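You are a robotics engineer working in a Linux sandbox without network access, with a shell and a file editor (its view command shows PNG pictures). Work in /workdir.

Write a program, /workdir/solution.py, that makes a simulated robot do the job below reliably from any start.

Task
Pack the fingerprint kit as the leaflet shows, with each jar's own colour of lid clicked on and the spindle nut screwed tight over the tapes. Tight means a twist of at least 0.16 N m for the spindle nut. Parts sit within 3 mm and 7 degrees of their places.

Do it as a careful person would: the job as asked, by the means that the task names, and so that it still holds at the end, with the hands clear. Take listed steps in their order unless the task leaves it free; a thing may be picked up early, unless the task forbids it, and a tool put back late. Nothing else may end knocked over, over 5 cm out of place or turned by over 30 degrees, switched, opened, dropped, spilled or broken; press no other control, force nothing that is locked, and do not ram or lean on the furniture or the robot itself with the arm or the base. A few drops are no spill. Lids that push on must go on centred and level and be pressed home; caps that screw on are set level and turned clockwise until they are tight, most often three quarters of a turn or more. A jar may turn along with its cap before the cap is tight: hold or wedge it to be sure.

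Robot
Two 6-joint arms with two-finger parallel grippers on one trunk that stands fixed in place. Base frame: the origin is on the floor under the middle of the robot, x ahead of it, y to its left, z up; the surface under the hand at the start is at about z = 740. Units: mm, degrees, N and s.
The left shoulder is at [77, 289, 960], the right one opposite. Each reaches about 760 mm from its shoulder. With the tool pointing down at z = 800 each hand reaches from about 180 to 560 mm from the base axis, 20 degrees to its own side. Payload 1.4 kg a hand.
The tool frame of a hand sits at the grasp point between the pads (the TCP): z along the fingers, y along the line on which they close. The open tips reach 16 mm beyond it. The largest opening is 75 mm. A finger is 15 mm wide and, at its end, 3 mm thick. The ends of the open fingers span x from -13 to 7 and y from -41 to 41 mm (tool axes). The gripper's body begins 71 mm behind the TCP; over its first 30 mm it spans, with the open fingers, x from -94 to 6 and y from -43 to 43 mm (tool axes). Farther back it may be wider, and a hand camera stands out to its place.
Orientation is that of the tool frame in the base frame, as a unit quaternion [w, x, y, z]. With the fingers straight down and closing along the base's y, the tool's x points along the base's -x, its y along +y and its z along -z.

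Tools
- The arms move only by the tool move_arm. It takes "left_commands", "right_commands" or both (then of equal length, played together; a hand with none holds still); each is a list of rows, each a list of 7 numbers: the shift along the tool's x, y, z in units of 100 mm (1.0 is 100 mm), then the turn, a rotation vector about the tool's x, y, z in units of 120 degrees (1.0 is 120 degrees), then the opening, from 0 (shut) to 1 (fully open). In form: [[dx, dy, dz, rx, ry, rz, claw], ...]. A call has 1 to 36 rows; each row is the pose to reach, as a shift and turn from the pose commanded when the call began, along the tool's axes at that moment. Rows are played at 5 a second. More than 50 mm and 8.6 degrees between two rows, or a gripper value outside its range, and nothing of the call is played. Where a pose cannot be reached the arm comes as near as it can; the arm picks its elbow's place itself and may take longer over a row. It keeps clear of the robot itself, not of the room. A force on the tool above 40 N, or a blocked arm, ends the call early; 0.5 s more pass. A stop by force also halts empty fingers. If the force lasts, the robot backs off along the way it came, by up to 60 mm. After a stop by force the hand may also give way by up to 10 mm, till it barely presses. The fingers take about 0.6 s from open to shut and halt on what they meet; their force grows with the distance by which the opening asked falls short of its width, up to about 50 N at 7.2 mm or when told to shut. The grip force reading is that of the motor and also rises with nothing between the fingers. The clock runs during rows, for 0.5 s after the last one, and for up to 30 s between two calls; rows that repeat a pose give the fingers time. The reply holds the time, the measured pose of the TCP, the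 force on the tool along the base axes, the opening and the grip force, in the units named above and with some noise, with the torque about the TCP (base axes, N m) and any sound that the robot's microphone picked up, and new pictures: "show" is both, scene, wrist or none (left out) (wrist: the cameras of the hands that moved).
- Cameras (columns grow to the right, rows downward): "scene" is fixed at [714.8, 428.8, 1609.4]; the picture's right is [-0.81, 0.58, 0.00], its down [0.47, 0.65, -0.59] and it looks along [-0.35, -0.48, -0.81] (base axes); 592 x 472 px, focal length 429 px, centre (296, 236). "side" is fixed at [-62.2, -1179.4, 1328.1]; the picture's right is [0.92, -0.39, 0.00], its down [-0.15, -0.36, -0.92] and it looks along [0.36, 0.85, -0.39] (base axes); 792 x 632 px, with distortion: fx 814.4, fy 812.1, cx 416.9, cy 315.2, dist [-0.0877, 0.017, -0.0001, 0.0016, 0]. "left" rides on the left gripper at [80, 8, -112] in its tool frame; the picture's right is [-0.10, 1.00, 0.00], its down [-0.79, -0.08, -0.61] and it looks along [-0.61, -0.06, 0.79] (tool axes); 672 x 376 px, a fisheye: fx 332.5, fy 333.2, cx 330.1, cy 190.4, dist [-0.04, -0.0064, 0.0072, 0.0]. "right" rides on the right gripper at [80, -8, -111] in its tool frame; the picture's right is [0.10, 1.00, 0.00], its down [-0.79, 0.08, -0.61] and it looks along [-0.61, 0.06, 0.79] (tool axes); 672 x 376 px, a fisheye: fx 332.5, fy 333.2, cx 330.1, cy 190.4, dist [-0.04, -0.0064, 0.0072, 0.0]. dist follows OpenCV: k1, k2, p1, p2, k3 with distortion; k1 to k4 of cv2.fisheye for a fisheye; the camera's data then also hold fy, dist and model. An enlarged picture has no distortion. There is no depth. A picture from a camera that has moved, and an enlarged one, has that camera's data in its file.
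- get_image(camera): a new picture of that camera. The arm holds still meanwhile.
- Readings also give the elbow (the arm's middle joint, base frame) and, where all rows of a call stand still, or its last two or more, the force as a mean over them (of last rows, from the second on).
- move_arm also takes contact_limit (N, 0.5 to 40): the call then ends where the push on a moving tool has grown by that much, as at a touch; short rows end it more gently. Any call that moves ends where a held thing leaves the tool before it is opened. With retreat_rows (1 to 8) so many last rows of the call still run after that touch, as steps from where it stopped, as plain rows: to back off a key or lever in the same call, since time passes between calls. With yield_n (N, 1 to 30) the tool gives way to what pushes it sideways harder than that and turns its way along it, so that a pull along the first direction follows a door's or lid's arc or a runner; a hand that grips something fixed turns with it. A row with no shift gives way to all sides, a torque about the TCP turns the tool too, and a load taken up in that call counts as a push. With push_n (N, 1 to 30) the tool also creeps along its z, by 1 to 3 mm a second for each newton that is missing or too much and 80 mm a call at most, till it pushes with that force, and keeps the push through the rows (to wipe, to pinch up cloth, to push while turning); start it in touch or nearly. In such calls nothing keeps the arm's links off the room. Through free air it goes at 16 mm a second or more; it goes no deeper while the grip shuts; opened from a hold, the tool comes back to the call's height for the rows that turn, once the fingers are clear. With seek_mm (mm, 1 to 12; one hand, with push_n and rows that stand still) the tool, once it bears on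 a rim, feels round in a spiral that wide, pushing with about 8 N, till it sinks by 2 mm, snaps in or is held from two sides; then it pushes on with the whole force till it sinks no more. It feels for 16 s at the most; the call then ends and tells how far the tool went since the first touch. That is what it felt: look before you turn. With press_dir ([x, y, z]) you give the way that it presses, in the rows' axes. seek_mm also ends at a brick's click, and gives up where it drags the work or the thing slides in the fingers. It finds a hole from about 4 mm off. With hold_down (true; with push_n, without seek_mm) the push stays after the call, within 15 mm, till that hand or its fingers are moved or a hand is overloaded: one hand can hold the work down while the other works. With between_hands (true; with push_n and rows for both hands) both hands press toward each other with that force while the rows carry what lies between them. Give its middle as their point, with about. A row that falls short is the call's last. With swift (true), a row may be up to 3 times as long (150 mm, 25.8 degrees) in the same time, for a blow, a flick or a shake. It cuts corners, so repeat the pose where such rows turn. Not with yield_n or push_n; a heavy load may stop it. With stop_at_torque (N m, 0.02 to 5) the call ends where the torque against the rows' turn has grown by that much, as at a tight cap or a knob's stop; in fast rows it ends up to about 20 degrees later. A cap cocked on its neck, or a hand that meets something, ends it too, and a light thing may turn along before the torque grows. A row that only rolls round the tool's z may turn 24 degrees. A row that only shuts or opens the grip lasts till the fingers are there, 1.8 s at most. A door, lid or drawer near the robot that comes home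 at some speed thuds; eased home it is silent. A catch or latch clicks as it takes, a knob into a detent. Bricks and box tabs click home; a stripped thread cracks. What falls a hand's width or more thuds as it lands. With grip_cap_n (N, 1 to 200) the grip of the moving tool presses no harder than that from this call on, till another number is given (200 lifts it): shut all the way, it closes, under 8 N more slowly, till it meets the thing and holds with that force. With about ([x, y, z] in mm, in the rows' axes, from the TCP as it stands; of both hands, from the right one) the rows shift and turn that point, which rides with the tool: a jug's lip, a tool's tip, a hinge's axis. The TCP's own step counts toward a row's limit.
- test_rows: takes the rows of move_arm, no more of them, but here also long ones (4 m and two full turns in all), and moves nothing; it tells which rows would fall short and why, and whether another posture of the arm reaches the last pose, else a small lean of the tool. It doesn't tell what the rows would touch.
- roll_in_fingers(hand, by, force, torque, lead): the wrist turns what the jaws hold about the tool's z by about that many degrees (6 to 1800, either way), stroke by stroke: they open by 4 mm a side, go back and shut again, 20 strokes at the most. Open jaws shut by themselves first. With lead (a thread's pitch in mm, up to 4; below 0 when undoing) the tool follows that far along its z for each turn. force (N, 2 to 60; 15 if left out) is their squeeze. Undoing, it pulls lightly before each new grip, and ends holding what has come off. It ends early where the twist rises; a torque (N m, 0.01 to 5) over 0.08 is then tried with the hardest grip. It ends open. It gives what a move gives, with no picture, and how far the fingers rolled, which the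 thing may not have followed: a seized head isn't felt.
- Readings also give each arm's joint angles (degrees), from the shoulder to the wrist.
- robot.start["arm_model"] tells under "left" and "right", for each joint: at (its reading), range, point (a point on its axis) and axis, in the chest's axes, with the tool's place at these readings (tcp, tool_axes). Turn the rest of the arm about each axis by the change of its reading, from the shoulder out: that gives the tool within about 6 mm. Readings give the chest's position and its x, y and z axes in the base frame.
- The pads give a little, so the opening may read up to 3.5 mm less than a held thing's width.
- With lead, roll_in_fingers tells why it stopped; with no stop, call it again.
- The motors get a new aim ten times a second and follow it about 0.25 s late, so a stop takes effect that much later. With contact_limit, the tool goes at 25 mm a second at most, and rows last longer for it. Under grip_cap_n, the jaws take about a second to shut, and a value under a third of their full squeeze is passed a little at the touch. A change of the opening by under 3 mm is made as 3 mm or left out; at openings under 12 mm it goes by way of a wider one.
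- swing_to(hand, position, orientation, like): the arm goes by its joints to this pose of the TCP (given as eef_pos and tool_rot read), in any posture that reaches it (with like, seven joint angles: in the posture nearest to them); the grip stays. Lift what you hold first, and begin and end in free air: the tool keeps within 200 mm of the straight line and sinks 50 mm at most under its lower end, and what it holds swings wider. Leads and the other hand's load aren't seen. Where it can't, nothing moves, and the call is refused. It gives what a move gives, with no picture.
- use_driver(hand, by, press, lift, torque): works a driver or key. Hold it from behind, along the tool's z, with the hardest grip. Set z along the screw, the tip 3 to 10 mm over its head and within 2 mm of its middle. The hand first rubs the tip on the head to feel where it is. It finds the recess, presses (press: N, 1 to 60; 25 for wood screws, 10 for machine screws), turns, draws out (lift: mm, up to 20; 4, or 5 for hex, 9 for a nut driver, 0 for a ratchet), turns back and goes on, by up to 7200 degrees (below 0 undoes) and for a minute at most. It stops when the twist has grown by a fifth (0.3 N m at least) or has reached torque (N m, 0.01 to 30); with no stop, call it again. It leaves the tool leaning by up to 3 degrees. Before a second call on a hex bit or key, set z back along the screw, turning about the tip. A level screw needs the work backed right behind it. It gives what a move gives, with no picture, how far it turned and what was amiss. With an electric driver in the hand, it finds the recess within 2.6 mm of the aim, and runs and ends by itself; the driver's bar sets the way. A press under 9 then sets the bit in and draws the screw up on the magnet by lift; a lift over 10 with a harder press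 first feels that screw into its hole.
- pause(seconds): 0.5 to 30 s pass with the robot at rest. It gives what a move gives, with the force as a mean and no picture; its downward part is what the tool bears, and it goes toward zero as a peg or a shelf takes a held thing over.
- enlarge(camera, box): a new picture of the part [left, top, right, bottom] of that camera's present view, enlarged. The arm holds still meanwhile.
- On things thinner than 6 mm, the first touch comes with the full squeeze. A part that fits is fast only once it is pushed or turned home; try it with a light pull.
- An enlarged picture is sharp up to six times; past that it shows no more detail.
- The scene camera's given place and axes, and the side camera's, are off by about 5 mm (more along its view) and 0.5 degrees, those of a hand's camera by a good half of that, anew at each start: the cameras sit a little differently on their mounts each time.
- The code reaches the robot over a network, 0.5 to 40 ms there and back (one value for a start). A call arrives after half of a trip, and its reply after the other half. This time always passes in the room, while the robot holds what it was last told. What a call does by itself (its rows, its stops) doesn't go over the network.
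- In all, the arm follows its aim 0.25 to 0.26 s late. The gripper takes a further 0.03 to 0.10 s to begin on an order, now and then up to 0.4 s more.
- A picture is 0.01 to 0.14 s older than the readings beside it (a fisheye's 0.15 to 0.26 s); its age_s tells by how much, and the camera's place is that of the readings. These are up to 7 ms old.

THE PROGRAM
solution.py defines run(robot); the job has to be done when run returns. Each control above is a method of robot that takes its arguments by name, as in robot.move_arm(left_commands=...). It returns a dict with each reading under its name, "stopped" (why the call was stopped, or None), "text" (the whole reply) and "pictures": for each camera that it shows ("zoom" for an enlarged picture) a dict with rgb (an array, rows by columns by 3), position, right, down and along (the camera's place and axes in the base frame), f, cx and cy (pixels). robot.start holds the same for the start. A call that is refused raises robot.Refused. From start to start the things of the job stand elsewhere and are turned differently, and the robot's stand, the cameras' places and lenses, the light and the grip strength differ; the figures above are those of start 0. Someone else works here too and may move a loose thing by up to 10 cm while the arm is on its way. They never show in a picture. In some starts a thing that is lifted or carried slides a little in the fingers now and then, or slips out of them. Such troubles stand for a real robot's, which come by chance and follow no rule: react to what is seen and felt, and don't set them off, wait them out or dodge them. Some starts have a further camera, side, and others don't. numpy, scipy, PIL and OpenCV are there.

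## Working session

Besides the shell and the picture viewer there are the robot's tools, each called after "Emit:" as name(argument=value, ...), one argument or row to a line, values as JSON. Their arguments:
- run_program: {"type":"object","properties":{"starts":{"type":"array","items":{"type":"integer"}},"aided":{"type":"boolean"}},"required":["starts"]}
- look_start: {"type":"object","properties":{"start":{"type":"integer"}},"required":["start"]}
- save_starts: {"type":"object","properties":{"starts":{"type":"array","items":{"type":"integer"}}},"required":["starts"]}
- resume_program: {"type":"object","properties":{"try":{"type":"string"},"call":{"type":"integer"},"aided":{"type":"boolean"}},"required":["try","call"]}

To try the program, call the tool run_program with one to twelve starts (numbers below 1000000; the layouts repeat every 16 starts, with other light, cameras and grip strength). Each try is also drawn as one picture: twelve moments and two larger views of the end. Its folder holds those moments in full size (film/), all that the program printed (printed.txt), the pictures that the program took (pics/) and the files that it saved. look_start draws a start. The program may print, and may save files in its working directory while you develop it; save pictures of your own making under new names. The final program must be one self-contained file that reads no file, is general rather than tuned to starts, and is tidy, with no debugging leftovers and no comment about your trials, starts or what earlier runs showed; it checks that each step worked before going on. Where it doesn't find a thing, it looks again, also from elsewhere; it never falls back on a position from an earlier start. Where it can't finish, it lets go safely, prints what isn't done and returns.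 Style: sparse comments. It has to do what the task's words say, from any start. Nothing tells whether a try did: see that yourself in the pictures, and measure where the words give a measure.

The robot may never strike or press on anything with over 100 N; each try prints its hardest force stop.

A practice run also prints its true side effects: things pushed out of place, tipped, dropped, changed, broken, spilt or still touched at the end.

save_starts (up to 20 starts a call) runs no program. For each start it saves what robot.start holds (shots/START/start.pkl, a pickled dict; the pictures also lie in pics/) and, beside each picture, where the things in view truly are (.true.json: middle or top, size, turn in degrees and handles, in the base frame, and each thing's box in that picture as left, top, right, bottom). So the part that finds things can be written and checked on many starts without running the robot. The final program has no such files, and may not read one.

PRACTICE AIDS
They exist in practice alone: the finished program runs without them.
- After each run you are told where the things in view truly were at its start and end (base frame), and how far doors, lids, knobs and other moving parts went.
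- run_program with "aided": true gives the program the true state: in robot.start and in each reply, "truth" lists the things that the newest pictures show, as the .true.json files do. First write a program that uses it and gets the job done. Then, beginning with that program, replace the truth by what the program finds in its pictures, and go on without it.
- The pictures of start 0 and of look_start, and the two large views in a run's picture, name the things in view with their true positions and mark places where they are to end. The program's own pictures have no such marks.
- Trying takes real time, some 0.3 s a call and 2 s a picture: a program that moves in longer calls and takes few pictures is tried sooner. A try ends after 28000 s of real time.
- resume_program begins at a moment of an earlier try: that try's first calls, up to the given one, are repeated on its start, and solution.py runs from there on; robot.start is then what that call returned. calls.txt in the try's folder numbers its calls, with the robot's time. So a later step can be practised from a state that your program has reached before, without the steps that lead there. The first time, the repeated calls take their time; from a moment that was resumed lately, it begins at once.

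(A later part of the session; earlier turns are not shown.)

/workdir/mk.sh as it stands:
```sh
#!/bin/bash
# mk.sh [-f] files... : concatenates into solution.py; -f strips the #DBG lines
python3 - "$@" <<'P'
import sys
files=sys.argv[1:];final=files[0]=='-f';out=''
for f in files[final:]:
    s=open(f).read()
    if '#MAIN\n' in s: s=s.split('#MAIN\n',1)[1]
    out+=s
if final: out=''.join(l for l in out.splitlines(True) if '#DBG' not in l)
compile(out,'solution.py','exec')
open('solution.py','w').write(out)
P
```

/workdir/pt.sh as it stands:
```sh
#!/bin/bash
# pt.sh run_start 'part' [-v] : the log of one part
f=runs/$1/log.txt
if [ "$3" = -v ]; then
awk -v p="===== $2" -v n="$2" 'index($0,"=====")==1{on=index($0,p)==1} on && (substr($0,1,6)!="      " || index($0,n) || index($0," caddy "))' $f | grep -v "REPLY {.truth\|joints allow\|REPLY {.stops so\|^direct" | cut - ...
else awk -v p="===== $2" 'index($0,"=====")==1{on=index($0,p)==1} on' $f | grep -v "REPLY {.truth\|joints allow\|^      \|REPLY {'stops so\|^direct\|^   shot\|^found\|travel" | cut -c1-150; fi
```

Emit:
resume_program(
  try="057_start191",
  call=199,
)

```text
start 191: the program ran to its end; ended at 2223 s after 970 calls; force stops 0; side effects: none; picture: runs/066_start191/film.png
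truly, at the start (base frame, mm): kit caddy middle [385.0, -62.0, 788.0], turned -90.0 degrees; powder jar middle [355.0, 224.0, 763.0], turned -68.0 degrees; powder jar middle [220.0, 146.0, 763.0], turned 151.0 degrees; powder jar middle [659.0, 82.0, 763.0], turned 175.0 degrees; powder brush middle [437.0, 272.0, 813.0], turned -80.0 degrees; powder brush middle [455.0, 170.0, 813.0], turned -80.0 degrees; magnetic wand middle [446.0, 221.0, 797.0], turned -80.0 degrees; card pack middle [471.0, -424.0, 781.0], turned -64.0 degrees; card pack middle [491.0, -467.0, 781.0], turned -64.0 degrees; ink box middle [450.0, -381.0, 781.0], turned -64.0 degrees; ultraviolet torch middle [277.0, -361.0, 783.0], turned -78.0 degrees; brass loupe middle [323.0, -294.0, 762.0], turned -76.0 degrees; lifting tape roll middle [524.0, -214.0, 752.0], turned 65.0 degrees; lifting tape roll middle [242.0, -241.0, 752.0], turned -74.0 degrees; jar lid middle [554.0, 70.0, 747.0], turned 131.0 degrees; jar lid middle [229.0, 280.0, 747.0], turned -158.0 degrees
truly, at the end (base frame, mm): kit caddy middle [385.0, -62.0, 788.0], turned -90.0 degrees; powder jar middle [345.0, 64.0, 775.0], turned -37.0 degrees; powder jar middle [345.0, -1.0, 775.0], turned -179.0 degrees; powder jar middle [345.0, -67.0, 775.0], turned 147.0 degrees; powder brush middle [427.0, 78.0, 819.0], turned -25.0 degrees; powder brush middle [428.0, 36.0, 819.0], turned -61.0 degrees; magnetic wand middle [427.0, -5.0, 803.0], turned 96.0 degrees; card pack middle [346.0, -128.0, 785.0], turned 90.0 degrees; card pack middle [345.0, -166.0, 785.0], turned 90.0 degrees; ink box middle [345.0, -205.0, 785.0], turned 90.0 degrees; ultraviolet torch middle [428.0, -57.0, 795.0], turned -146.0 degrees; brass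 loupe middle [427.0, -116.0, 774.0], turned 114.0 degrees; lifting tape roll middle [426.0, -187.0, 810.0], turned 155.0 degrees; lifting tape roll middle [426.0, -186.0, 786.0], turned -140.0 degrees; jar lid middle [345.0, 64.0, 796.0], turned 5.0 degrees; jar lid middle [345.0, -1.0, 796.0], turned -146.0 degrees
The kit is packed.
```

Emit:
resume_program(
  try="057_start197",
  call=246,
)

```text
start 197: the program ran to its end; ended at 2297 s after 989 calls; force stops 0; side effects: none; picture: runs/067_start197/film.png
truly, at the start (base frame, mm): kit caddy middle [553.0, 1.0, 788.0], turned 90.0 degrees; powder jar middle [371.0, 307.0, 763.0], turned -6.0 degrees; powder jar middle [336.0, 464.0, 763.0], turned 40.0 degrees; powder jar middle [699.0, 342.0, 763.0], turned 39.0 degrees; powder brush middle [507.0, 330.0, 813.0], turned -121.0 degrees; powder brush middle [453.0, 242.0, 813.0], turned -121.0 degrees; magnetic wand middle [480.0, 286.0, 797.0], turned -121.0 degrees; card pack middle [523.0, -340.0, 781.0], turned -83.0 degrees; card pack middle [529.0, -387.0, 781.0], turned -83.0 degrees; ink box middle [517.0, -292.0, 781.0], turned -83.0 degrees; ultraviolet torch middle [598.0, -213.0, 783.0], turned 41.0 degrees; brass loupe middle [388.0, -370.0, 762.0], turned -27.0 degrees; lifting tape roll middle [351.0, -44.0, 752.0], turned -6.0 degrees; lifting tape roll middle [417.0, -258.0, 752.0], turned 94.0 degrees; jar lid middle [610.0, 356.0, 747.0], turned -153.0 degrees; jar lid middle [308.0, 236.0, 747.0], turned 135.0 degrees
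truly, at the end (base frame, mm): kit caddy middle [553.0, 1.0, 788.0], turned 90.0 degrees; powder jar middle [593.0, -124.0, 775.0], turned -41.0 degrees; powder jar middle [593.0, -58.0, 775.0], turned -22.0 degrees; powder jar middle [593.0, 6.0, 775.0], turned 11.0 degrees; powder brush middle [510.0, -96.0, 819.0], turned -69.0 degrees; powder brush middle [511.0, -138.0, 819.0], turned -150.0 degrees; magnetic wand middle [511.0, -54.0, 803.0], turned 168.0 degrees; card pack middle [594.0, 67.0, 785.0], turned 90.0 degrees; card pack middle [593.0, 105.0, 785.0], turned -89.0 degrees; ink box middle [592.0, 144.0, 785.0], turned 90.0 degrees; ultraviolet torch middle [510.0, -4.0, 795.0], turned 115.0 degrees; brass loupe middle [510.0, 55.0, 774.0], turned 145.0 degrees; lifting tape roll middle [514.0, 125.0, 786.0], turned 18.0 degrees; lifting tape roll middle [512.0, 126.0, 810.0], turned 124.0 degrees; jar lid middle [593.0, -124.0, 796.0], turned -165.0 degrees; jar lid middle [593.0, -58.0, 796.0], turned 87.0 degrees
The kit is packed.
```

Emit:
resume_program(
  try="057_start199",
  call=206,
)

```text
start 199: the program ran to its end; ended at 2294 s after 1004 calls; force stops 0; side effects: none; picture: runs/068_start199/film.png
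truly, at the start (base frame, mm): kit caddy middle [375.0, -84.0, 788.0], turned 97.0 degrees; powder jar middle [631.0, 214.0, 763.0], turned 151.0 degrees; powder jar middle [571.0, 30.0, 763.0], turned 86.0 degrees; powder jar middle [357.0, 137.0, 763.0], turned 109.0 degrees; powder brush middle [446.0, 255.0, 813.0], turned -87.0 degrees; powder brush middle [452.0, 151.0, 813.0], turned -87.0 degrees; magnetic wand middle [449.0, 203.0, 797.0], turned -87.0 degrees; card pack middle [487.0, -380.0, 781.0], turned -110.0 degrees; card pack middle [471.0, -425.0, 781.0], turned -110.0 degrees; ink box middle [503.0, -334.0, 781.0], turned -110.0 degrees; ultraviolet torch middle [608.0, -523.0, 783.0], turned 38.0 degrees; brass loupe middle [430.0, -515.0, 762.0], turned 173.0 degrees; lifting tape roll middle [353.0, -359.0, 752.0], turned -94.0 degrees; lifting tape roll middle [255.0, -321.0, 752.0], turned 133.0 degrees; jar lid middle [252.0, 152.0, 747.0], turned -136.0 degrees; jar lid middle [312.0, 370.0, 747.0], turned 52.0 degrees
truly, at the end (base frame, mm): kit caddy middle [374.0, -84.0, 788.0], turned 97.0 degrees; powder jar middle [429.0, -203.0, 775.0], turned 122.0 degrees; powder jar middle [422.0, -138.0, 775.0], turned 63.0 degrees; powder jar middle [414.0, -75.0, 775.0], turned -4.0 degrees; powder brush middle [350.0, -227.0, 819.0], turned -142.0 degrees; powder brush middle [345.0, -186.0, 819.0], turned -137.0 degrees; magnetic wand middle [339.0, -144.0, 803.0], turned -177.0 degrees; card pack middle [405.0, -14.0, 785.0], turned -83.0 degrees; card pack middle [402.0, 24.0, 785.0], turned 97.0 degrees; ink box middle [397.0, 61.0, 785.0], turned -83.0 degrees; ultraviolet torch middle [332.0, -94.0, 795.0], turned 124.0 degrees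; brass loupe middle [326.0, -36.0, 774.0], turned -5.0 degrees; lifting tape roll middle [320.0, 35.0, 786.0], turned 21.0 degrees; lifting tape roll middle [320.0, 35.0, 810.0], turned -162.0 degrees; jar lid middle [429.0, -203.0, 796.0], turned -98.0 degrees; jar lid middle [422.0, -138.0, 796.0], turned -31.0 degrees
The kit is packed.
```

```bash
cd /workdir; for r in 066 067 068; do python3 st.py $r; grep -h "^fallen\|TOPPLE\|FAILURE\|lettering" runs/${r}_*/log.txt | cut -c1-160; done
```

```text
## 066_start191
   white cards: R62/40> R-20/4e
   spindle nut: L-10/33> R25/9 strokes right -0.00 192.00 <the torque grew by the amo>*2
   torch: R-60/25> R-5/4
   loupe: R-80/33> R56/20
   wand: L-70/62> L58/23
TOPPLE white cards 6.05 [ 318.74 -434.13  795.  ]
fallen white cards 0.95 1.34 [ 313.32 -443.66  768.  ] [0. 1. 0.] [-0.48 -0.88]
lettering [np.float64(0.0708857295545249), np.float64(0.3461230896865203)]
TOPPLE black cards 1.92 [ 315.19 -461.39  795.37]
fallen black cards 0.59 1.23 [ 317.43 -468.75  748.  ] [-1.  0.  0.] [ 0.41 -0.91]
lettering [np.float64(0.6365263554831346), np.float64(0.08713987924357407)]
TOPPLE ink box inf [ 239.88 -440.62  782.48]
TOPPLE torch 5.40 [ 344.01 -395.73  806.56]
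fallen torch 0.49 1.08 [ 340.36 -424.71  753.4 ] [-1.    0.    0.03] [0.17 0.98]
TOPPLE loupe 7.06 [ 234.08 -453.83  786.77]
fallen loupe 0.71 1.03 [ 234.18 -454.29  759.  ] [-1.  0.  0.] [-0.96 -0.29]
TOPPLE inner brush 5.42 [271.95 165.3  829.51]
fallen inner brush 0.65 1.05 [279.79 205.63 749.2 ] [-1.    0.    0.05] [-0.19 -0.98]
TOPPLE wand 6.35 [550.56 132.59 809.25]
fallen wand 0.44 0.97 [578.19 120.   747.2 ] [-1.    0.    0.02] [-0.92  0.4 ]
## 067_start197
   white cards: R60/51e> L35/22
   ink box: R58/47> L30/20 RIM
   spindle nut: R50/19 strokes left 25.00 144.00 <the torque grew by the amo>*2
TOPPLE white cards 2.73 [ 290.29 -402.38  794.67]
fallen white cards 0.46 1.35 [ 289.03 -399.37  748.  ] [-1.  0.  0.] [-0.65  0.76]
lettering [np.float64(0.014377821060385716), np.float64(0.9287763242124962)]
TOPPLE black cards 2.18 [ 373.38 -130.89  793.13]
fallen black cards 1.06 1.31 [ 370.56 -140.86  768.  ] [0. 1. 0.] [0.18 0.98]
lettering [np.float64(0.33980644074644983), np.float64(0.06247959915923613)]
TOPPLE ink box 1.96 [ 326.68 -431.52  793.8 ]
fallen ink box 0.99 1.34 [ 317.27 -423.7   768.  ] [0. 1. 0.] [-0.82  0.58]
lettering [np.float64(0.03023489826781821), np.float64(0.3477017522115126)]
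TOPPLE torch 1.76 [ 364.   -265.92  809.25]
fallen torch 0.45 1.05 [ 337.35 -277.47  753.4 ] [-1.    0.    0.03] [0.99 0.12]
TOPPLE loupe 5.45 [ 359.02 -101.45  788.48]
fallen loupe 0.65 0.96 [ 358.99 -103.34  759.  ] [-1.  0.  0.] [-0.89 -0.46]
TOPPLE inner brush 6.94 [355.95 379.83 830.23]
fallen inner brush 0.65 1.00 [341.09 416.15 749.2 ] [-1.    0.    0.05] [ 0.35 -0.93]
TOPPLE wand 6.79 [299.29 267.24 808.07]
fallen wand 0.58 0.95 [283.01 243.33 747.2 ] [-1.    0.    0.02] [0.58 0.82]
## 068_start199
   black cards: R-70/81e> R60/47e> L-0/5e
   spindle nut: R-0/7 strokes right -0.00 192.00 <the torque grew by the amo>*2
   loupe: R-80/41> R57/24> L5/5
   wand: L-70/53> L58/19
TOPPLE white cards 10.41 [ 540.43 -132.56  795.27]
fallen white cards 0.86 1.26 [ 547.02 -144.58  768.  ] [0. 1. 0.] [-0.49  0.87]
lettering [np.float64(0.3789196402255521), np.float64(0.030849311520919145)]
TOPPLE black cards 6.57 [ 598.36 -397.86  795.03]
fallen black cards 0.70 1.21 [ 599.45 -401.17  748.  ] [-1.  0.  0.] [-0.83 -0.56]
lettering [np.float64(0.43653592935892943), np.float64(0.0829706588269101)]
TOPPLE ink box 5.70 [ 543.11 -222.6   793.28]
fallen ink box 0.92 1.32 [ 549.54 -231.79  768.  ] [0. 1. 0.] [-0.36  0.93]
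lettering [np.float64(0.5621515814435113), np.float64(0.031739682211334025)]
TOPPLE torch 3.66 [ 361.1  -443.88  811.63]
fallen torch 0.56 0.98 [ 344.75 -447.95  753.4 ] [-1.    0.    0.03] [0.96 0.27]
TOPPLE loupe 10.08 [ 592.58 -458.36  784.79]
fallen loupe 0.64 0.88 [ 591.31 -459.51  759.  ] [-1.  0.  0.] [-0.83 -0.56]
TOPPLE inner brush 5.12 [281.15 213.9  828.94]
fallen inner brush 0.65 1.12 [255.13 186.31 749.2 ] [-1.    0.    0.05] [0.68 0.73]
TOPPLE wand 6.73 [579.04 285.6  809.05]
fallen wand 0.49 1.10 [604.17 295.71 747.2 ] [-1.    0.    0.02] [-0.9  -0.43]
```

View /workdir/runs/067_start197/film.png

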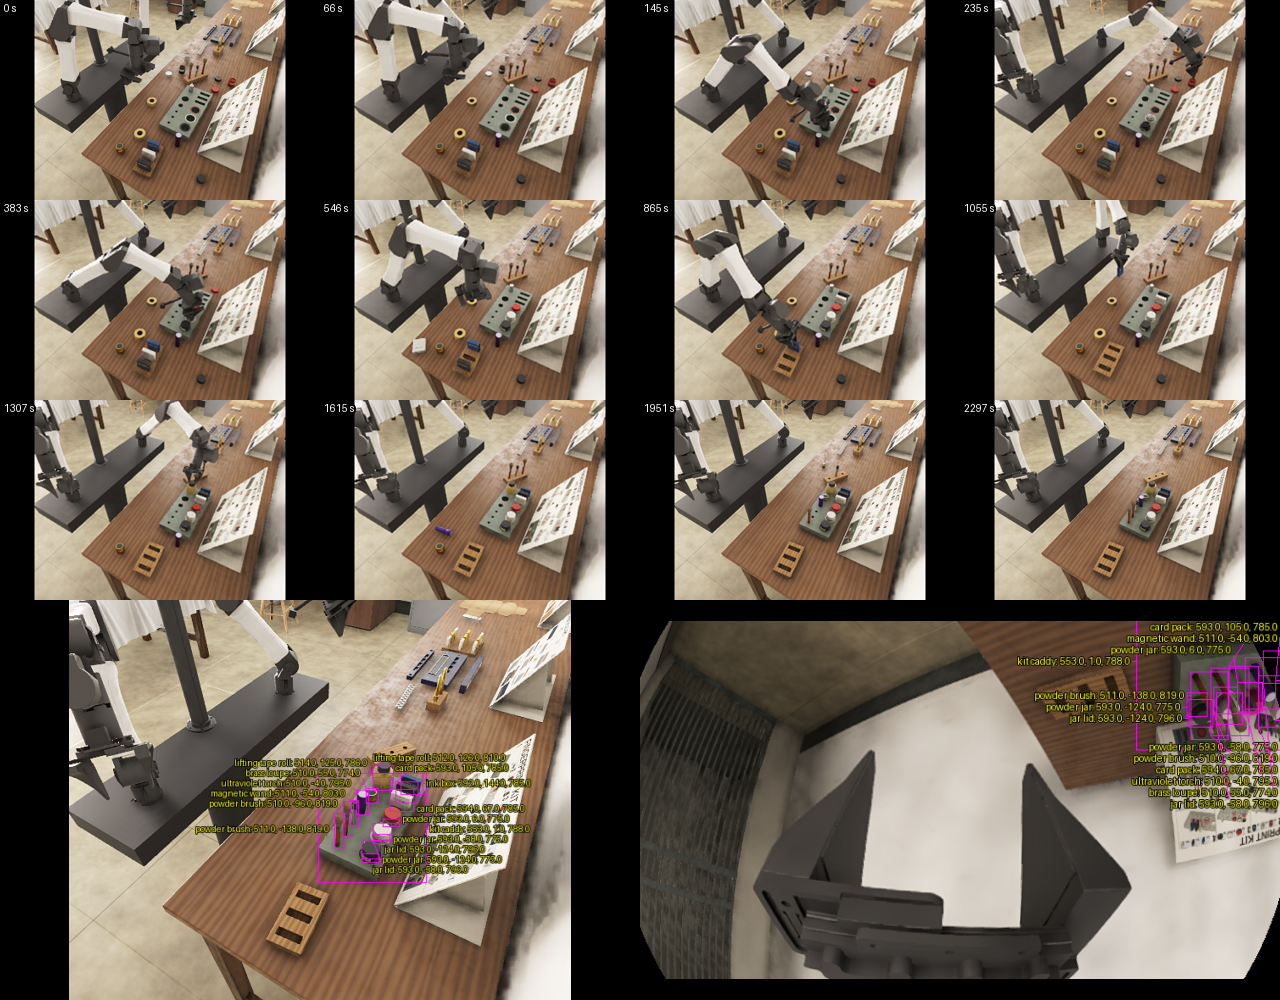

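```bash
cd /workdir && ./mk.sh src/[a-h]*.py && python3 lint.py; rm -rf old/src_069; cp -r src old/src_069
```

```text
unused: {'run': [1928], 'os': [18], 'restore': [1098], 'WOOD': [558], 'quiet': [1075, 1325, 1334, 1065], 'hush': [1136, 1138]}
camera 580 {'x', 'picture'}
camera 770 {'picture'}
save 1104 {'source'}
undefined: set()
[(810, 285), (1051, 247), (1077, 274), (1087, 192), (1089, 259), (1096, 211), (1099, 165), (1110, 167), (1139, 146), (1162, 227), (1368, 163), (1475, 273), (1497, 158), (1706, 284), (1863, 137)]
```

Emit:
run_program(
  starts=[190,204,142,151,144,210],
)

```text
start 190: the program ran to its end; ended at 1041 s after 543 calls; force stops 0; side effects: none; picture: runs/069_start190/film.png
truly, at the start (base frame, mm): kit caddy middle [407.0, -65.0, 788.0], turned -86.0 degrees; powder jar middle [583.0, 180.0, 763.0], turned 176.0 degrees; powder jar middle [268.0, -43.0, 763.0], turned -11.0 degrees; powder jar middle [293.0, 204.0, 763.0], turned 49.0 degrees; powder brush middle [495.0, 262.0, 813.0], turned -90.0 degrees; powder brush middle [495.0, 158.0, 813.0], turned -90.0 degrees; magnetic wand middle [495.0, 210.0, 797.0], turned -90.0 degrees; card pack middle [479.0, -401.0, 781.0], turned -81.0 degrees; card pack middle [487.0, -449.0, 781.0], turned -81.0 degrees; ink box middle [471.0, -354.0, 781.0], turned -81.0 degrees; ultraviolet torch middle [609.0, -363.0, 783.0], turned 35.0 degrees; brass loupe middle [542.0, -160.0, 762.0], turned -95.0 degrees; lifting tape roll middle [247.0, -282.0, 752.0], turned 86.0 degrees; lifting tape roll middle [302.0, -492.0, 752.0], turned -139.0 degrees; jar lid middle [436.0, 398.0, 747.0], turned 137.0 degrees; jar lid middle [661.0, 254.0, 747.0], turned -168.0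 degrees
truly, at the end (base frame, mm): kit caddy middle [407.0, -65.0, 788.0], turned -86.0 degrees; powder jar middle [357.0, 57.0, 775.0], turned 151.0 degrees; powder jar middle [363.0, -8.0, 775.0], turned -18.0 degrees; powder jar middle [367.0, -73.0, 775.0], turned -68.0 degrees; powder brush middle [442.0, 36.0, 819.0], turned -158.0 degrees; powder brush middle [438.0, 78.0, 819.0], turned -104.0 degrees; magnetic wand middle [445.0, -5.0, 803.0], turned -170.0 degrees; card pack middle [372.0, -133.0, 785.0], turned 94.0 degrees; card pack middle [374.0, -171.0, 785.0], turned 94.0 degrees; ink box middle [378.0, -209.0, 785.0], turned 94.0 degrees; ultraviolet torch middle [448.0, -57.0, 795.0], turned 79.0 degrees; brass loupe middle [453.0, -114.0, 774.0], turned -7.0 degrees; lifting tape roll middle [457.0, -186.0, 786.0], turned 102.0 degrees; lifting tape roll middle [456.0, -186.0, 810.0], turned -65.0 degrees; jar lid middle [357.0, 57.0, 796.0], turned 87.0 degrees; jar lid middle [363.0, -8.0, 796.0], turned 160.0 degrees
The kit is packed.

start 204: the program ran to its end; ended at 1039 s after 598 calls; force stops 0; side effects: none; picture: runs/069_start204/film.png
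truly, at the start (base frame, mm): kit caddy middle [500.0, -111.0, 788.0], turned -90.0 degrees; powder jar middle [641.0, 55.0, 763.0], turned 111.0 degrees; powder jar middle [402.0, 277.0, 763.0], turned 12.0 degrees; powder jar middle [498.0, 154.0, 763.0], turned -69.0 degrees; powder brush middle [594.0, 242.0, 813.0], turned -74.0 degrees; powder brush middle [622.0, 142.0, 813.0], turned -74.0 degrees; magnetic wand middle [608.0, 192.0, 797.0], turned -74.0 degrees; card pack middle [500.0, -405.0, 781.0], turned -93.0 degrees; card pack middle [498.0, -453.0, 781.0], turned -93.0 degrees; ink box middle [502.0, -357.0, 781.0], turned -93.0 degrees; ultraviolet torch middle [340.0, -497.0, 783.0], turned -127.0 degrees; brass loupe middle [434.0, -531.0, 762.0], turned 105.0 degrees; lifting tape roll middle [310.0, -379.0, 752.0], turned 115.0 degrees; lifting tape roll middle [336.0, -260.0, 752.0], turned 179.0 degrees; jar lid middle [429.0, 171.0, 747.0], turned -84.0 degrees; jar lid middle [283.0, 254.0, 747.0], turned 90.0 degrees
truly, at the end (base frame, mm): kit caddy middle [500.0, -111.0, 788.0], turned -91.0 degrees; powder jar middle [461.0, 14.0, 775.0], turned 101.0 degrees; powder jar middle [461.0, -51.0, 775.0], turned -156.0 degrees; powder jar middle [460.0, -115.0, 775.0], turned -94.0 degrees; powder brush middle [543.0, 29.0, 819.0], turned -91.0 degrees; powder brush middle [543.0, -13.0, 819.0], turned -73.0 degrees; magnetic wand middle [543.0, -55.0, 803.0], turned -61.0 degrees; card pack middle [460.0, -177.0, 785.0], turned 90.0 degrees; card pack middle [458.0, -215.0, 785.0], turned 90.0 degrees; ink box middle [458.0, -252.0, 785.0], turned -90.0 degrees; ultraviolet torch middle [542.0, -106.0, 795.0], turned 173.0 degrees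; brass loupe middle [541.0, -165.0, 774.0], turned 51.0 degrees; lifting tape roll middle [539.0, -237.0, 786.0], turned 145.0 degrees; lifting tape roll middle [538.0, -236.0, 810.0], turned 172.0 degrees; jar lid middle [461.0, 14.0, 796.0], turned -95.0 degrees; jar lid middle [461.0, -51.0, 796.0], turned 108.0 degrees
The kit is packed.

start 142: the program ran to its end; ended at 1088 s after 610 calls; force stops 0; side effects: none; picture: runs/069_start142/film.png
truly, at the start (base frame, mm): kit caddy middle [407.0, -65.0, 788.0], turned -86.0 degrees; powder jar middle [583.0, 180.0, 763.0], turned 176.0 degrees; powder jar middle [268.0, -43.0, 763.0], turned -11.0 degrees; powder jar middle [293.0, 204.0, 763.0], turned 49.0 degrees; powder brush middle [495.0, 262.0, 813.0], turned -90.0 degrees; powder brush middle [495.0, 158.0, 813.0], turned -90.0 degrees; magnetic wand middle [495.0, 210.0, 797.0], turned -90.0 degrees; card pack middle [479.0, -401.0, 781.0], turned -81.0 degrees; card pack middle [487.0, -449.0, 781.0], turned -81.0 degrees; ink box middle [471.0, -354.0, 781.0], turned -81.0 degrees; ultraviolet torch middle [609.0, -363.0, 783.0], turned 35.0 degrees; brass loupe middle [542.0, -160.0, 762.0], turned -95.0 degrees; lifting tape roll middle [247.0, -282.0, 752.0], turned 86.0 degrees; lifting tape roll middle [302.0, -492.0, 752.0], turned -139.0 degrees; jar lid middle [436.0, 398.0, 747.0], turned 137.0 degrees; jar lid middle [661.0, 254.0, 747.0], turned -168.0 degrees
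truly, at the end (base frame, mm): kit caddy middle [407.0, -65.0, 788.0], turned -86.0 degrees; powder jar middle [358.0, 57.0, 775.0], turned 151.0 degrees; powder jar middle [363.0, -9.0, 775.0], turned -20.0 degrees; powder jar middle [367.0, -73.0, 775.0], turned -60.0 degrees; powder brush middle [442.0, 36.0, 819.0], turned -122.0 degrees; powder brush middle [439.0, 78.0, 819.0], turned -105.0 degrees; magnetic wand middle [445.0, -6.0, 803.0], turned -152.0 degrees; card pack middle [373.0, -134.0, 785.0], turned 94.0 degrees; card pack middle [375.0, -172.0, 785.0], turned 95.0 degrees; ink box middle [378.0, -209.0, 785.0], turned 95.0 degrees; ultraviolet torch middle [448.0, -56.0, 795.0], turned 76.0 degrees; brass loupe middle [453.0, -114.0, 774.0], turned -11.0 degrees; lifting tape roll middle [457.0, -187.0, 810.0], turned 93.0 degrees; lifting tape roll middle [457.0, -186.0, 786.0], turned -51.0 degrees; jar lid middle [358.0, 57.0, 796.0], turned 81.0 degrees; jar lid middle [363.0, -9.0, 796.0], turned 161.0 degrees
The kit is packed.

start 151: the program ran to its end; ended at 1390 s after 784 calls; force stops 0; side effects: none; picture: runs/069_start151/film.png
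truly, at the start (base frame, mm): kit caddy middle [375.0, -84.0, 788.0], turned 97.0 degrees; powder jar middle [631.0, 214.0, 763.0], turned 151.0 degrees; powder jar middle [571.0, 30.0, 763.0], turned 86.0 degrees; powder jar middle [357.0, 137.0, 763.0], turned 109.0 degrees; powder brush middle [446.0, 255.0, 813.0], turned -87.0 degrees; powder brush middle [452.0, 151.0, 813.0], turned -87.0 degrees; magnetic wand middle [449.0, 203.0, 797.0], turned -87.0 degrees; card pack middle [487.0, -380.0, 781.0], turned -110.0 degrees; card pack middle [471.0, -425.0, 781.0], turned -110.0 degrees; ink box middle [503.0, -334.0, 781.0], turned -110.0 degrees; ultraviolet torch middle [608.0, -523.0, 783.0], turned 38.0 degrees; brass loupe middle [430.0, -515.0, 762.0], turned 173.0 degrees; lifting tape roll middle [353.0, -359.0, 752.0], turned -94.0 degrees; lifting tape roll middle [255.0, -321.0, 752.0], turned 133.0 degrees; jar lid middle [252.0, 152.0, 747.0], turned -136.0 degrees; jar lid middle [312.0, 370.0, 747.0], turned 52.0 degrees
truly, at the end (base frame, mm): kit caddy middle [375.0, -84.0, 788.0], turned 97.0 degrees; powder jar middle [429.0, -204.0, 775.0], turned 122.0 degrees; powder jar middle [422.0, -140.0, 775.0], turned -16.0 degrees; powder jar middle [415.0, -75.0, 775.0], turned -5.0 degrees; powder brush middle [350.0, -228.0, 819.0], turned -143.0 degrees; powder brush middle [345.0, -187.0, 819.0], turned -131.0 degrees; magnetic wand middle [340.0, -145.0, 803.0], turned -143.0 degrees; card pack middle [406.0, -15.0, 785.0], turned -83.0 degrees; card pack middle [403.0, 23.0, 785.0], turned -83.0 degrees; ink box middle [397.0, 61.0, 785.0], turned -83.0 degrees; ultraviolet torch middle [333.0, -95.0, 795.0], turned 58.0 degrees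; brass loupe middle [328.0, -36.0, 774.0], turned -74.0 degrees; lifting tape roll middle [321.0, 35.0, 786.0], turned 29.0 degrees; lifting tape roll middle [320.0, 35.0, 810.0], turned -169.0 degrees; jar lid middle [429.0, -204.0, 796.0], turned -90.0 degrees; jar lid middle [422.0, -140.0, 796.0], turned -32.0 degrees
white jar: the arm was stopped on its way
white jar: it has slipped out of the fingers
torch: it has slipped out of the fingers
The kit is packed.

start 144: the program ran to its end; ended at 1043 s after 586 calls; force stops 0; side effects: none; picture: runs/069_start144/film.png
truly, at the start (base frame, mm): kit caddy middle [383.0, -36.0, 788.0], turned 5.0 degrees; powder jar middle [244.0, 143.0, 763.0], turned -52.0 degrees; powder jar middle [378.0, 354.0, 763.0], turned -165.0 degrees; powder jar middle [554.0, 276.0, 763.0], turned 99.0 degrees; powder brush middle [454.0, 245.0, 813.0], turned -94.0 degrees; powder brush middle [447.0, 141.0, 813.0], turned -94.0 degrees; magnetic wand middle [451.0, 193.0, 797.0], turned -94.0 degrees; card pack middle [407.0, -379.0, 781.0], turned -120.0 degrees; card pack middle [383.0, -421.0, 781.0], turned -120.0 degrees; ink box middle [431.0, -337.0, 781.0], turned -120.0 degrees; ultraviolet torch middle [553.0, -347.0, 783.0], turned 137.0 degrees; brass loupe middle [547.0, -223.0, 762.0], turned -136.0 degrees; lifting tape roll middle [271.0, -316.0, 752.0], turned 0.0 degrees; lifting tape roll middle [232.0, -424.0, 752.0], turned -110.0 degrees; jar lid middle [370.0, 265.0, 747.0], turned 87.0 degrees; jar lid middle [360.0, 162.0, 747.0], turned -32.0 degrees
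truly, at the end (base frame, mm): kit caddy middle [383.0, -36.0, 788.0], turned 5.0 degrees; powder jar middle [262.0, -88.0, 775.0], turned -125.0 degrees; powder jar middle [327.0, -82.0, 775.0], turned -146.0 degrees; powder jar middle [392.0, -74.0, 775.0], turned 60.0 degrees; powder brush middle [240.0, -7.0, 819.0], turned 169.0 degrees; powder brush middle [281.0, -3.0, 819.0], turned -55.0 degrees; magnetic wand middle [323.0, 1.0, 803.0], turned -104.0 degrees; card pack middle [453.0, -69.0, 785.0], turned -174.0 degrees; card pack middle [491.0, -66.0, 785.0], turned -175.0 degrees; ink box middle [528.0, -63.0, 785.0], turned -175.0 degrees; ultraviolet torch middle [373.0, 6.0, 795.0], turned -76.0 degrees; brass loupe middle [431.0, 11.0, 774.0], turned -142.0 degrees; lifting tape roll middle [503.0, 16.0, 786.0], turned 114.0 degrees; lifting tape roll middle [503.0, 16.0, 810.0], turned 87.0 degrees; jar lid middle [262.0, -88.0, 796.0], turned -21.0 degrees; jar lid middle [327.0, -82.0, 796.0], turned -32.0 degrees
The kit is packed.

start 210: the program ran to its end; ended at 1016 s after 592 calls; force stops 0; side effects: none; picture: runs/069_start210/film.png
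truly, at the start (base frame, mm): kit caddy middle [481.0, -86.0, 788.0], turned -87.0 degrees; powder jar middle [310.0, -34.0, 763.0], turned -91.0 degrees; powder jar middle [380.0, 157.0, 763.0], turned 69.0 degrees; powder jar middle [332.0, 50.0, 763.0], turned -22.0 degrees; powder brush middle [573.0, 254.0, 813.0], turned -109.0 degrees; powder brush middle [538.0, 156.0, 813.0], turned -109.0 degrees; magnetic wand middle [556.0, 205.0, 797.0], turned -109.0 degrees; card pack middle [551.0, -418.0, 781.0], turned -88.0 degrees; card pack middle [553.0, -466.0, 781.0], turned -88.0 degrees; ink box middle [550.0, -370.0, 781.0], turned -88.0 degrees; ultraviolet torch middle [547.0, -546.0, 783.0], turned -129.0 degrees; brass loupe middle [322.0, -279.0, 762.0], turned -85.0 degrees; lifting tape roll middle [661.0, -351.0, 752.0], turned 177.0 degrees; lifting tape roll middle [452.0, -401.0, 752.0], turned 12.0 degrees; jar lid middle [629.0, 52.0, 747.0], turned -69.0 degrees; jar lid middle [295.0, 241.0, 747.0], turned -149.0 degrees
truly, at the end (base frame, mm): kit caddy middle [482.0, -86.0, 788.0], turned -87.0 degrees; powder jar middle [435.0, 36.0, 775.0], turned -20.0 degrees; powder jar middle [438.0, -28.0, 775.0], turned -48.0 degrees; powder jar middle [442.0, -93.0, 775.0], turned -89.0 degrees; powder brush middle [518.0, 14.0, 819.0], turned -116.0 degrees; powder brush middle [516.0, 56.0, 819.0], turned -123.0 degrees; magnetic wand middle [520.0, -27.0, 803.0], turned -110.0 degrees; card pack middle [445.0, -154.0, 785.0], turned -87.0 degrees; card pack middle [447.0, -192.0, 785.0], turned -87.0 degrees; ink box middle [449.0, -229.0, 785.0], turned -87.0 degrees; ultraviolet torch middle [523.0, -79.0, 795.0], turned -66.0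 degrees; brass loupe middle [527.0, -137.0, 774.0], turned 8.0 degrees; lifting tape roll middle [528.0, -209.0, 810.0], turned -173.0 degrees; lifting tape roll middle [529.0, -209.0, 786.0], turned 26.0 degrees; jar lid middle [435.0, 36.0, 796.0], turned -78.0 degrees; jar lid middle [438.0, -28.0, 796.0], turned -158.0 degrees
The kit is packed.
```

```bash
cd /workdir; python3 st.py 069; ./pt.sh 069_start151 'white jar' | cut -c1-220 | head -60; ./pt.sh 069_start151 'torch' | head -40
```

```text
## 069_start142
   black lid: L-15/11 RIM ns RIM*4 snap
   spindle nut: R-5/7 strokes right -0.00 192.00 <the torque grew by the amo>*2
## 069_start144
   red lid: L20/15 RIM snap
   spindle nut: L25/9 strokes right 47.50 132.00 <the torque grew by the amo>*2
## 069_start151
   white jar: L31/14 <the held thing left the to> F(the arm was stopped on i) R25/13 <the held thing left the to> F(it has slipped out of th) R-20/15
   white lid: L30/16 RIM snap
   spindle nut: R-0/7 <the torque grew by the amo> strokes right -0.00 192.00 <the torque grew by the amo>*2
   torch: R35/10 <the held thing left the to> F(it has slipped out of th) R38/13
## 069_start190
   spindle nut: R-5/7 seek*2 <the torque grew by the amo> strokes right -0.00 192.00 <the torque grew by the amo>*2
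## 069_start204
   black lid: L10/13 RIM*3 snap
   spindle nut: R10/8 strokes right 10.00 192.00 <the torque grew by the amo>*2
   outer brush: L30/14 RIM
## 069_start210
   black lid: L35/17 RIM snap
   spindle nut: R10/7 strokes right 10.00 192.00 <the torque grew by the amo>*2
===== white jar 38.77
plan white jar 14.13 left Grip(width=42, tips=25, heading=None) pitch 31.25 heading -24.00 site None q [27.39 61.81 59.24 29.73 91.29  6.37]
    lower [1.24 1.17 1.71] dq [ 0.45  1.41  1.48 -3.11  0.    0.  ] err [ 0.1  -0.02  0.4  -0.37 -0.16 -0.08]
    lower [ 0.87 -1.06  2.01] dq [ 0.15  2.52  2.88 -5.13  0.    0.  ] err [-0.07  0.13  0.11  0.1  -0.13 -0.03]
    lower [ 1.3  -0.67  1.9 ] dq [ 0.08  1.05 -0.07 -0.66  0.    0.  ] err [ 0.01  0.12  0.11  0.16 -0.   -0.03]
  off [-2.17 -0.11 -0.87 -0.14 -0.36 -0.2 ]
  gripped 41.00
  in hand [-2.66  1.13 -1.62  0.13  0.15 -0.25] 41.00
  bring -46.67 [49.97 57.58 63.61 28.87 90.66  6.25]
    REPLY {'stopped': 'stopped in row 11 (left hand): the held thing left the tool; the commanded pose is now the measured one', 'stopped in row 11 (l
FAILURE white jar the arm was stopped on its way 
gone ['white jar']
plan white jar 12.86 right Grip(width=42, tips=25, heading=None) pitch 25.00 heading 36.00 site None q [29.53 58.33 63.79 33.1  87.44 -2.99]
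    lower [-0.61  1.06 -1.11] dq [-0.47  1.03  2.4  -3.51  0.    0.  ] err [-0.1  -0.08 -0.14  0.18  0.12  0.37]
    lower [-0.06  0.18  0.52] dq [-0.02  2.43  2.53 -4.9   0.    0.  ] err [-0.06  0.17 -0.26  0.2  -0.03 -0.06]
  off [-0.24  0.16 -0.45 -0.05 -0.14 -0.41]
  gripped 41.00
    REPLY {'stopped': 'stopped in row 7 (right hand): the held thing left the tool; the commanded pose is now the measured one', 'stopped in row 7 (ri
    DOUBT white jar right+scene+side share [0.32 0.3  0.56] [0.58 0.63 0.73] merit -10.65 -3.75 [ -1.53   0.03 -26.17  -1.22   1.81  -0.03]
  in hand [ -1.32   0.19 -25.96  -1.28   1.8   -0.41] 11.80
  bring 30.41 [29.78 53.4  67.36 31.81 90.04  2.53]
FAILURE white jar it has slipped out of the fingers 
gone ['white jar']
plan white jar 14.77 right Grip(width=42, tips=25, heading=None) pitch -20.00 heading 144.00 site None q [  40.48   68.08   49.73   57.4   109.73 -101
    lower [-0.37 -0.82 -0.94] dq [-0.16  1.22  1.85 -2.91  0.    0.  ] err [-0.    0.03 -0.34  0.14  0.    0.03]
    lower [0.73 0.38 0.21] dq [-0.    2.51  2.05 -4.56  0.    0.  ] err [-0.02 -0.15  0.3  -0.02 -0.05 -0.02]
  off [ 0.44 -0.71 -0.08  0.14 -0.11 -0.24]
  gripped 41.00
  in hand [-0.41 -0.14 -0.05 -0.42  0.11 -0.25] 41.00
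  bring 73.36 [ 33.1   60.57  62.49  72.83 103.09 -35.42]
  align [-0.66 -2.66 48.75] 0.42 +- [0.14 0.11 0.44 0.14 0.16 0.71] force [-2.1 -1.1  2.5] cams 1
    lower [ 1.36 -0.04 -0.82] dq [ 0.47  1.06  1.39 -1.9   0.    0.82] err [ 0.09  0.11 -0.25  0.55 -0.02  0.38]
  align [-0.49 -1.6  33.97] 0.47 +- [0.13 0.1  0.39 0.13 0.15 0.71] force [-1.1 -0.5  1.7] cams 1
    lower [ 1.71  0.25 -0.27] dq [ 0.16  0.87  0.59 -1.05  0.    0.  ] err [ 0.1   0.11 -0.1   0.46  0.02 -0.3 ]
    lower [ 0.13 -0.11  0.23] dq [-0.03  0.88  0.22 -0.9   0.    0.  ] err [ 0.02  0.05 -0.04  0.03 -0.02 -0.04]
  crept 7 25.23 [-0.49  0.45  4.13] force 1.20
  seated white jar [0.23 0.22 0.06] 0.34 caddy [377.04 -80.05 773.96]
===== torch 125.08
plan torch 10.38 right Grip(width=28.8, tips=64, heading=None) pitch 35.00 heading -24.00 site None q [-21.74  56.87  60.87  27.07  92.18   4.49]
    lower [-1.75  1.18 -0.63] dq [ 0.07  0.97  3.11 -3.7   0.    0.  ] err [-0.08  0.28 -0.53 -0.03  0.03 -0.18]
    lower [-0.8   0.42  0.11] dq [-0.04  2.21  3.3  -5.74  0.    0.  ] err [ 0.04 -0.04  0.25 -0.49  0.   -0.02]
  off [ 0.62  0.09 -0.61  0.14  0.3   0.07]
  gripped 27.80
    REPLY {'stopped': 'stopped in row 7 (right hand): the held thing left the tool; the commanded pose is now the measured one', 'stopped in row 7 (ri
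FAILURE torch it has slipped out of the fingers 
gone ['torch']
fallen torch 1.16 1.16
plan torch 13.06 right Grip(width=28.8, tips=64, heading=None) pitch 38.75 heading 12.00 site None q [-26.42  59.32  56.92  31.58  67.65 -29.28]
    lower [0.57 1.52 0.09] dq [ 0.21  0.29  4.22 -4.35  0.    0.  ] err [-0.13  0.14 -0.14  0.13 -0.01  0.02]
    lower [0.08 0.62 0.09] dq [-0.41  1.96  3.89 -5.66  0.    0.  ] err [-0.03  0.06 -0.07  0.04  0.06  0.18]
  off [-0.21  0.56  0.06 -0.13 -0.05 -0.39]
  gripped 28.20
  in hand [-1.09 -0.6   0.54 -0.61  0.41 -0.32] 28.20
  bring 37.41 [ 36.26   4.34 144.3   -7.9   88.95   2.49]
  align [-1.87  2.92 45.92] 0.65 +- [0.29 0.1  0.15 0.09 0.18 0.71] force [-3.9 -2.3 -0.5] cams 1
    lower [-1.16 -2.68 -1.93] dq [ 0.04  1.84  1.65 -4.05  0.    0.  ] err [ 0.07 -0.3   0.2  -0.6  -0.34 -0.11]
  align [-2.62  1.75 32.98] 0.71 +- [0.29 0.1  0.14 0.08 0.18 0.71] force [-0.4 -1.2  3.2] cams 1
    lower [-1.94 -2.14 -0.51] dq [ 0.33  1.34  1.35 -3.39  0.    0.  ] err [-0.01  0.11  0.1  -0.78 -0.2  -0.18]
    lower [-1.82 -0.69 -1.37] dq [ 0.05  1.46  1.16 -3.03  0.    0.  ] err [-0.16 -0.21  0.14 -0.45 -0.13 -0.07]
    lower [-1.13 -0.81 -1.  ] dq [-0.03  1.48  1.26 -3.13  0.    0.  ] err [-0.04 -0.08 -0.03 -0.18 -0.07 -0.03]
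  crept 7 24.00 [-0.47  0.58  3.18] force 1.80
  seated torch [-0.03  0.12 -0.18] 0.12 caddy [377.66 -80.34 774.02]
===== torch 179.86
  seated torch [-0.59  0.69  0.17] 0.20 caddy [377.74 -80.48 774.01]
```

View /workdir/runs/069_start151/film.png

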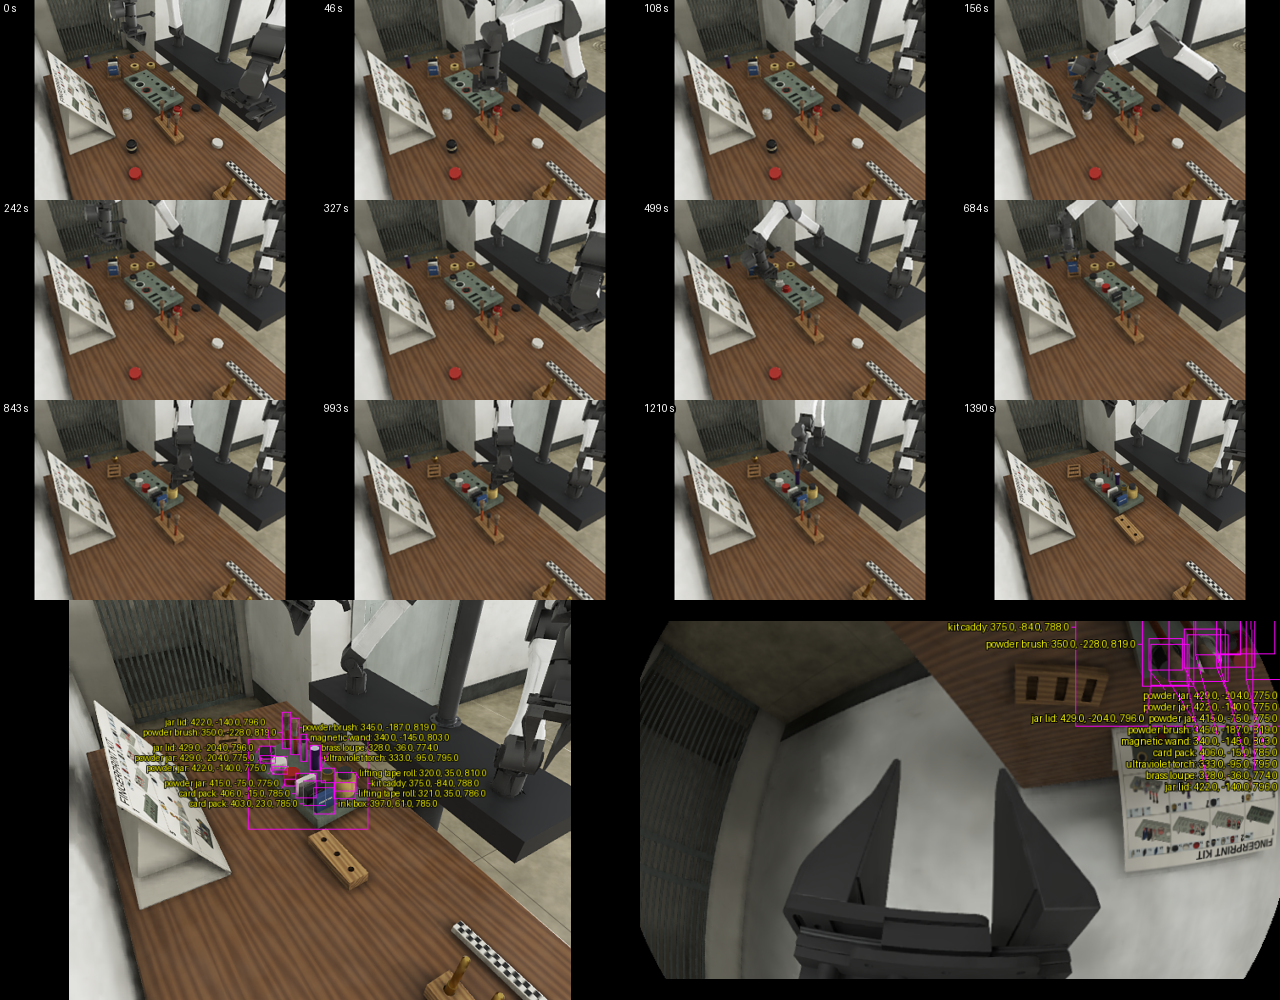

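```bash
cd /workdir && grep -l "left the tool" runs/0[4-6]*/log.txt | while read f; do echo "## $f"; grep -B1 -A2 "left the tool" $f | grep -v "^      " | cut -c1-110; done | head -150
```

```text
## runs/043_start142/log.txt
  travel right [ 375.05 -171.57  859.75] via 0.00 861.46 280.00 room 1.13
    REPLY {'stopped': 'stopped in row 6 (right hand): the held thing left the tool; the commanded pose is now 
FAILURE black cards the arm was stopped on its way
  travel right [ 203.81 -407.99 1052.3 ] via 0.00 916.71 800.00 room 2.13
## runs/049_start144/log.txt
  gripped 53.00
    REPLY {'stopped': 'stopped in row 6 (right hand): the held thing left the tool; the commanded pose is now 
## runs/049_start151/log.txt
  gripped 40.60
    REPLY {'stopped': 'stopped in row 6 (left hand): the held thing left the tool; the commanded pose is now t
FAILURE black jar it has slipped out of the fingers 
  travel left [ 204.34  414.67 1052.44] via 0.00 891.68 800.00 room 1.14
--
  gripped 28.20
    REPLY {'stopped': 'stopped in row 6 (right hand): the held thing left the tool; the commanded pose is now 
FAILURE torch it has slipped out of the fingers 
  travel right [ 209.56 -399.6  1049.3 ] via 0.00 913.94 800.00 room 2.20
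--
  travel right [329.02 -33.72 843.74] via 0.00 914.58 800.00 room 1.13
    REPLY {'stopped': 'stopped in row 5 (right hand): the held thing left the tool; the commanded pose is now 
FAILURE loupe the arm was stopped on its way 
## runs/050_start120/log.txt
  travel left [356.17 -26.13 841.05] via 0.00 860.73 800.00 room 1.16
    REPLY {'stopped': 'stopped in row 6 (left hand): the held thing left the tool; the commanded pose is now t
FAILURE red jar the arm was stopped on its way 
    REPLY {'truth': [{'name': 'kit caddy', 'centre': [321.0, -46.0, 788.0], 'size': [340.0, 160.0, 96.0], 'yaw
## runs/050_start121/log.txt
  gripped 41.00
    REPLY {'stopped': 'stopped in row 7 (left hand): the held thing left the tool; the commanded pose is now t
## runs/050_start139/log.txt
  gripped 41.10
    REPLY {'stopped': 'stopped in row 7 (left hand): the held thing left the tool; the commanded pose is now t
FAILURE red jar it has slipped out of the fingers 
    REPLY {'truth': [{'name': 'kit caddy', 'centre': [374.0, 42.0, 788.0], 'size': [340.0, 160.0, 96.0], 'yaw'
## runs/050_start142/log.txt
  gripped 55.50
    REPLY {'stopped': 'stopped in row 7 (right hand): the held thing left the tool; the commanded pose is now 
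## runs/050_start144/log.txt
  travel left [262.35 -82.19 841.62] via 0.00 888.74 800.00 room 1.12
    REPLY {'stopped': 'stopped in row 8 (left hand): the held thing left the tool; the commanded pose is now t
FAILURE black lid the arm was stopped on its way 
## runs/050_start151/log.txt
  travel right [322.9   36.51 881.95] via 0.00 816.31 280.00 room 1.13
    REPLY {'stopped': 'stopped in row 11 (right hand): the held thing left the tool; the commanded pose is now
FAILURE upper tape the arm was stopped on its way 
    REPLY {'truth': [{'name': 'kit caddy', 'centre': [375.0, -84.0, 788.0], 'size': [340.0, 160.0, 96.0], 'yaw
## runs/051_start156/log.txt
  travel right [ 536.52 -237.18  900.02] via 0.00 843.30 280.00 1.18 [0.45 0.8  0.45]
    REPLY {'stopped': 'stopped in row 18 (right hand): the held thing left the tool; the commanded pose is now
FAILURE lower tape the arm was stopped on its way 
## runs/052_start161/log.txt
  gripped 35.30
    REPLY {'stopped': 'stopped in row 6 (right hand): the held thing left the tool; the commanded pose is now 
FAILURE loupe it has slipped out of the fingers 
  travel right [ 203.18 -404.04 1048.31] via 0.00 876.39 800.00 2.17 [1. 1. 1.]
## runs/052_start162/log.txt
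  gripped 53.20
    REPLY {'stopped': 'stopped in row 7 (right hand): the held thing left the tool; the commanded pose is now 
## runs/057_start190/log.txt
  travel right [ 374.48 -172.93  858.82] via 0.00 0.00 837.80 280.00 1.00 [0.64 0.66 0.74]
    REPLY {'stopped': 'stopped in row 7 (right hand): the held thing left the tool; the commanded pose is now 
FAILURE black cards the arm was stopped on its way 
  travel right [ 203.08 -409.86 1052.35] via 0.00 0.00 897.29 800.00 2.14 [1. 1. 1.]
## runs/057_start195/log.txt
  gripped 40.50
    REPLY {'stopped': 'stopped in row 7 (left hand): the held thing left the tool; the commanded pose is now t
## runs/069_start151/log.txt
  travel left [ 421.74 -132.06  843.06] via 0.00 0.00 861.87 800.00 1.17 [0.45 0.8  0.45]
    REPLY {'stopped': 'stopped in row 11 (left hand): the held thing left the tool; the commanded pose is now 
FAILURE white jar the arm was stopped on its way 
  travel left [ 204.87  414.87 1053.71] via 0.00 0.00 916.20 800.00 2.18 [1. 1. 1.]
--
  gripped 41.00
    REPLY {'stopped': 'stopped in row 7 (right hand): the held thing left the tool; the commanded pose is now 
--
  gripped 27.80
    REPLY {'stopped': 'stopped in row 7 (right hand): the held thing left the tool; the commanded pose is now 
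FAILURE torch it has slipped out of the fingers 
  travel right [ 211.16 -400.64 1050.  ] via 0.00 0.00 920.06 800.00 2.20 [1. 1. 1.]
```

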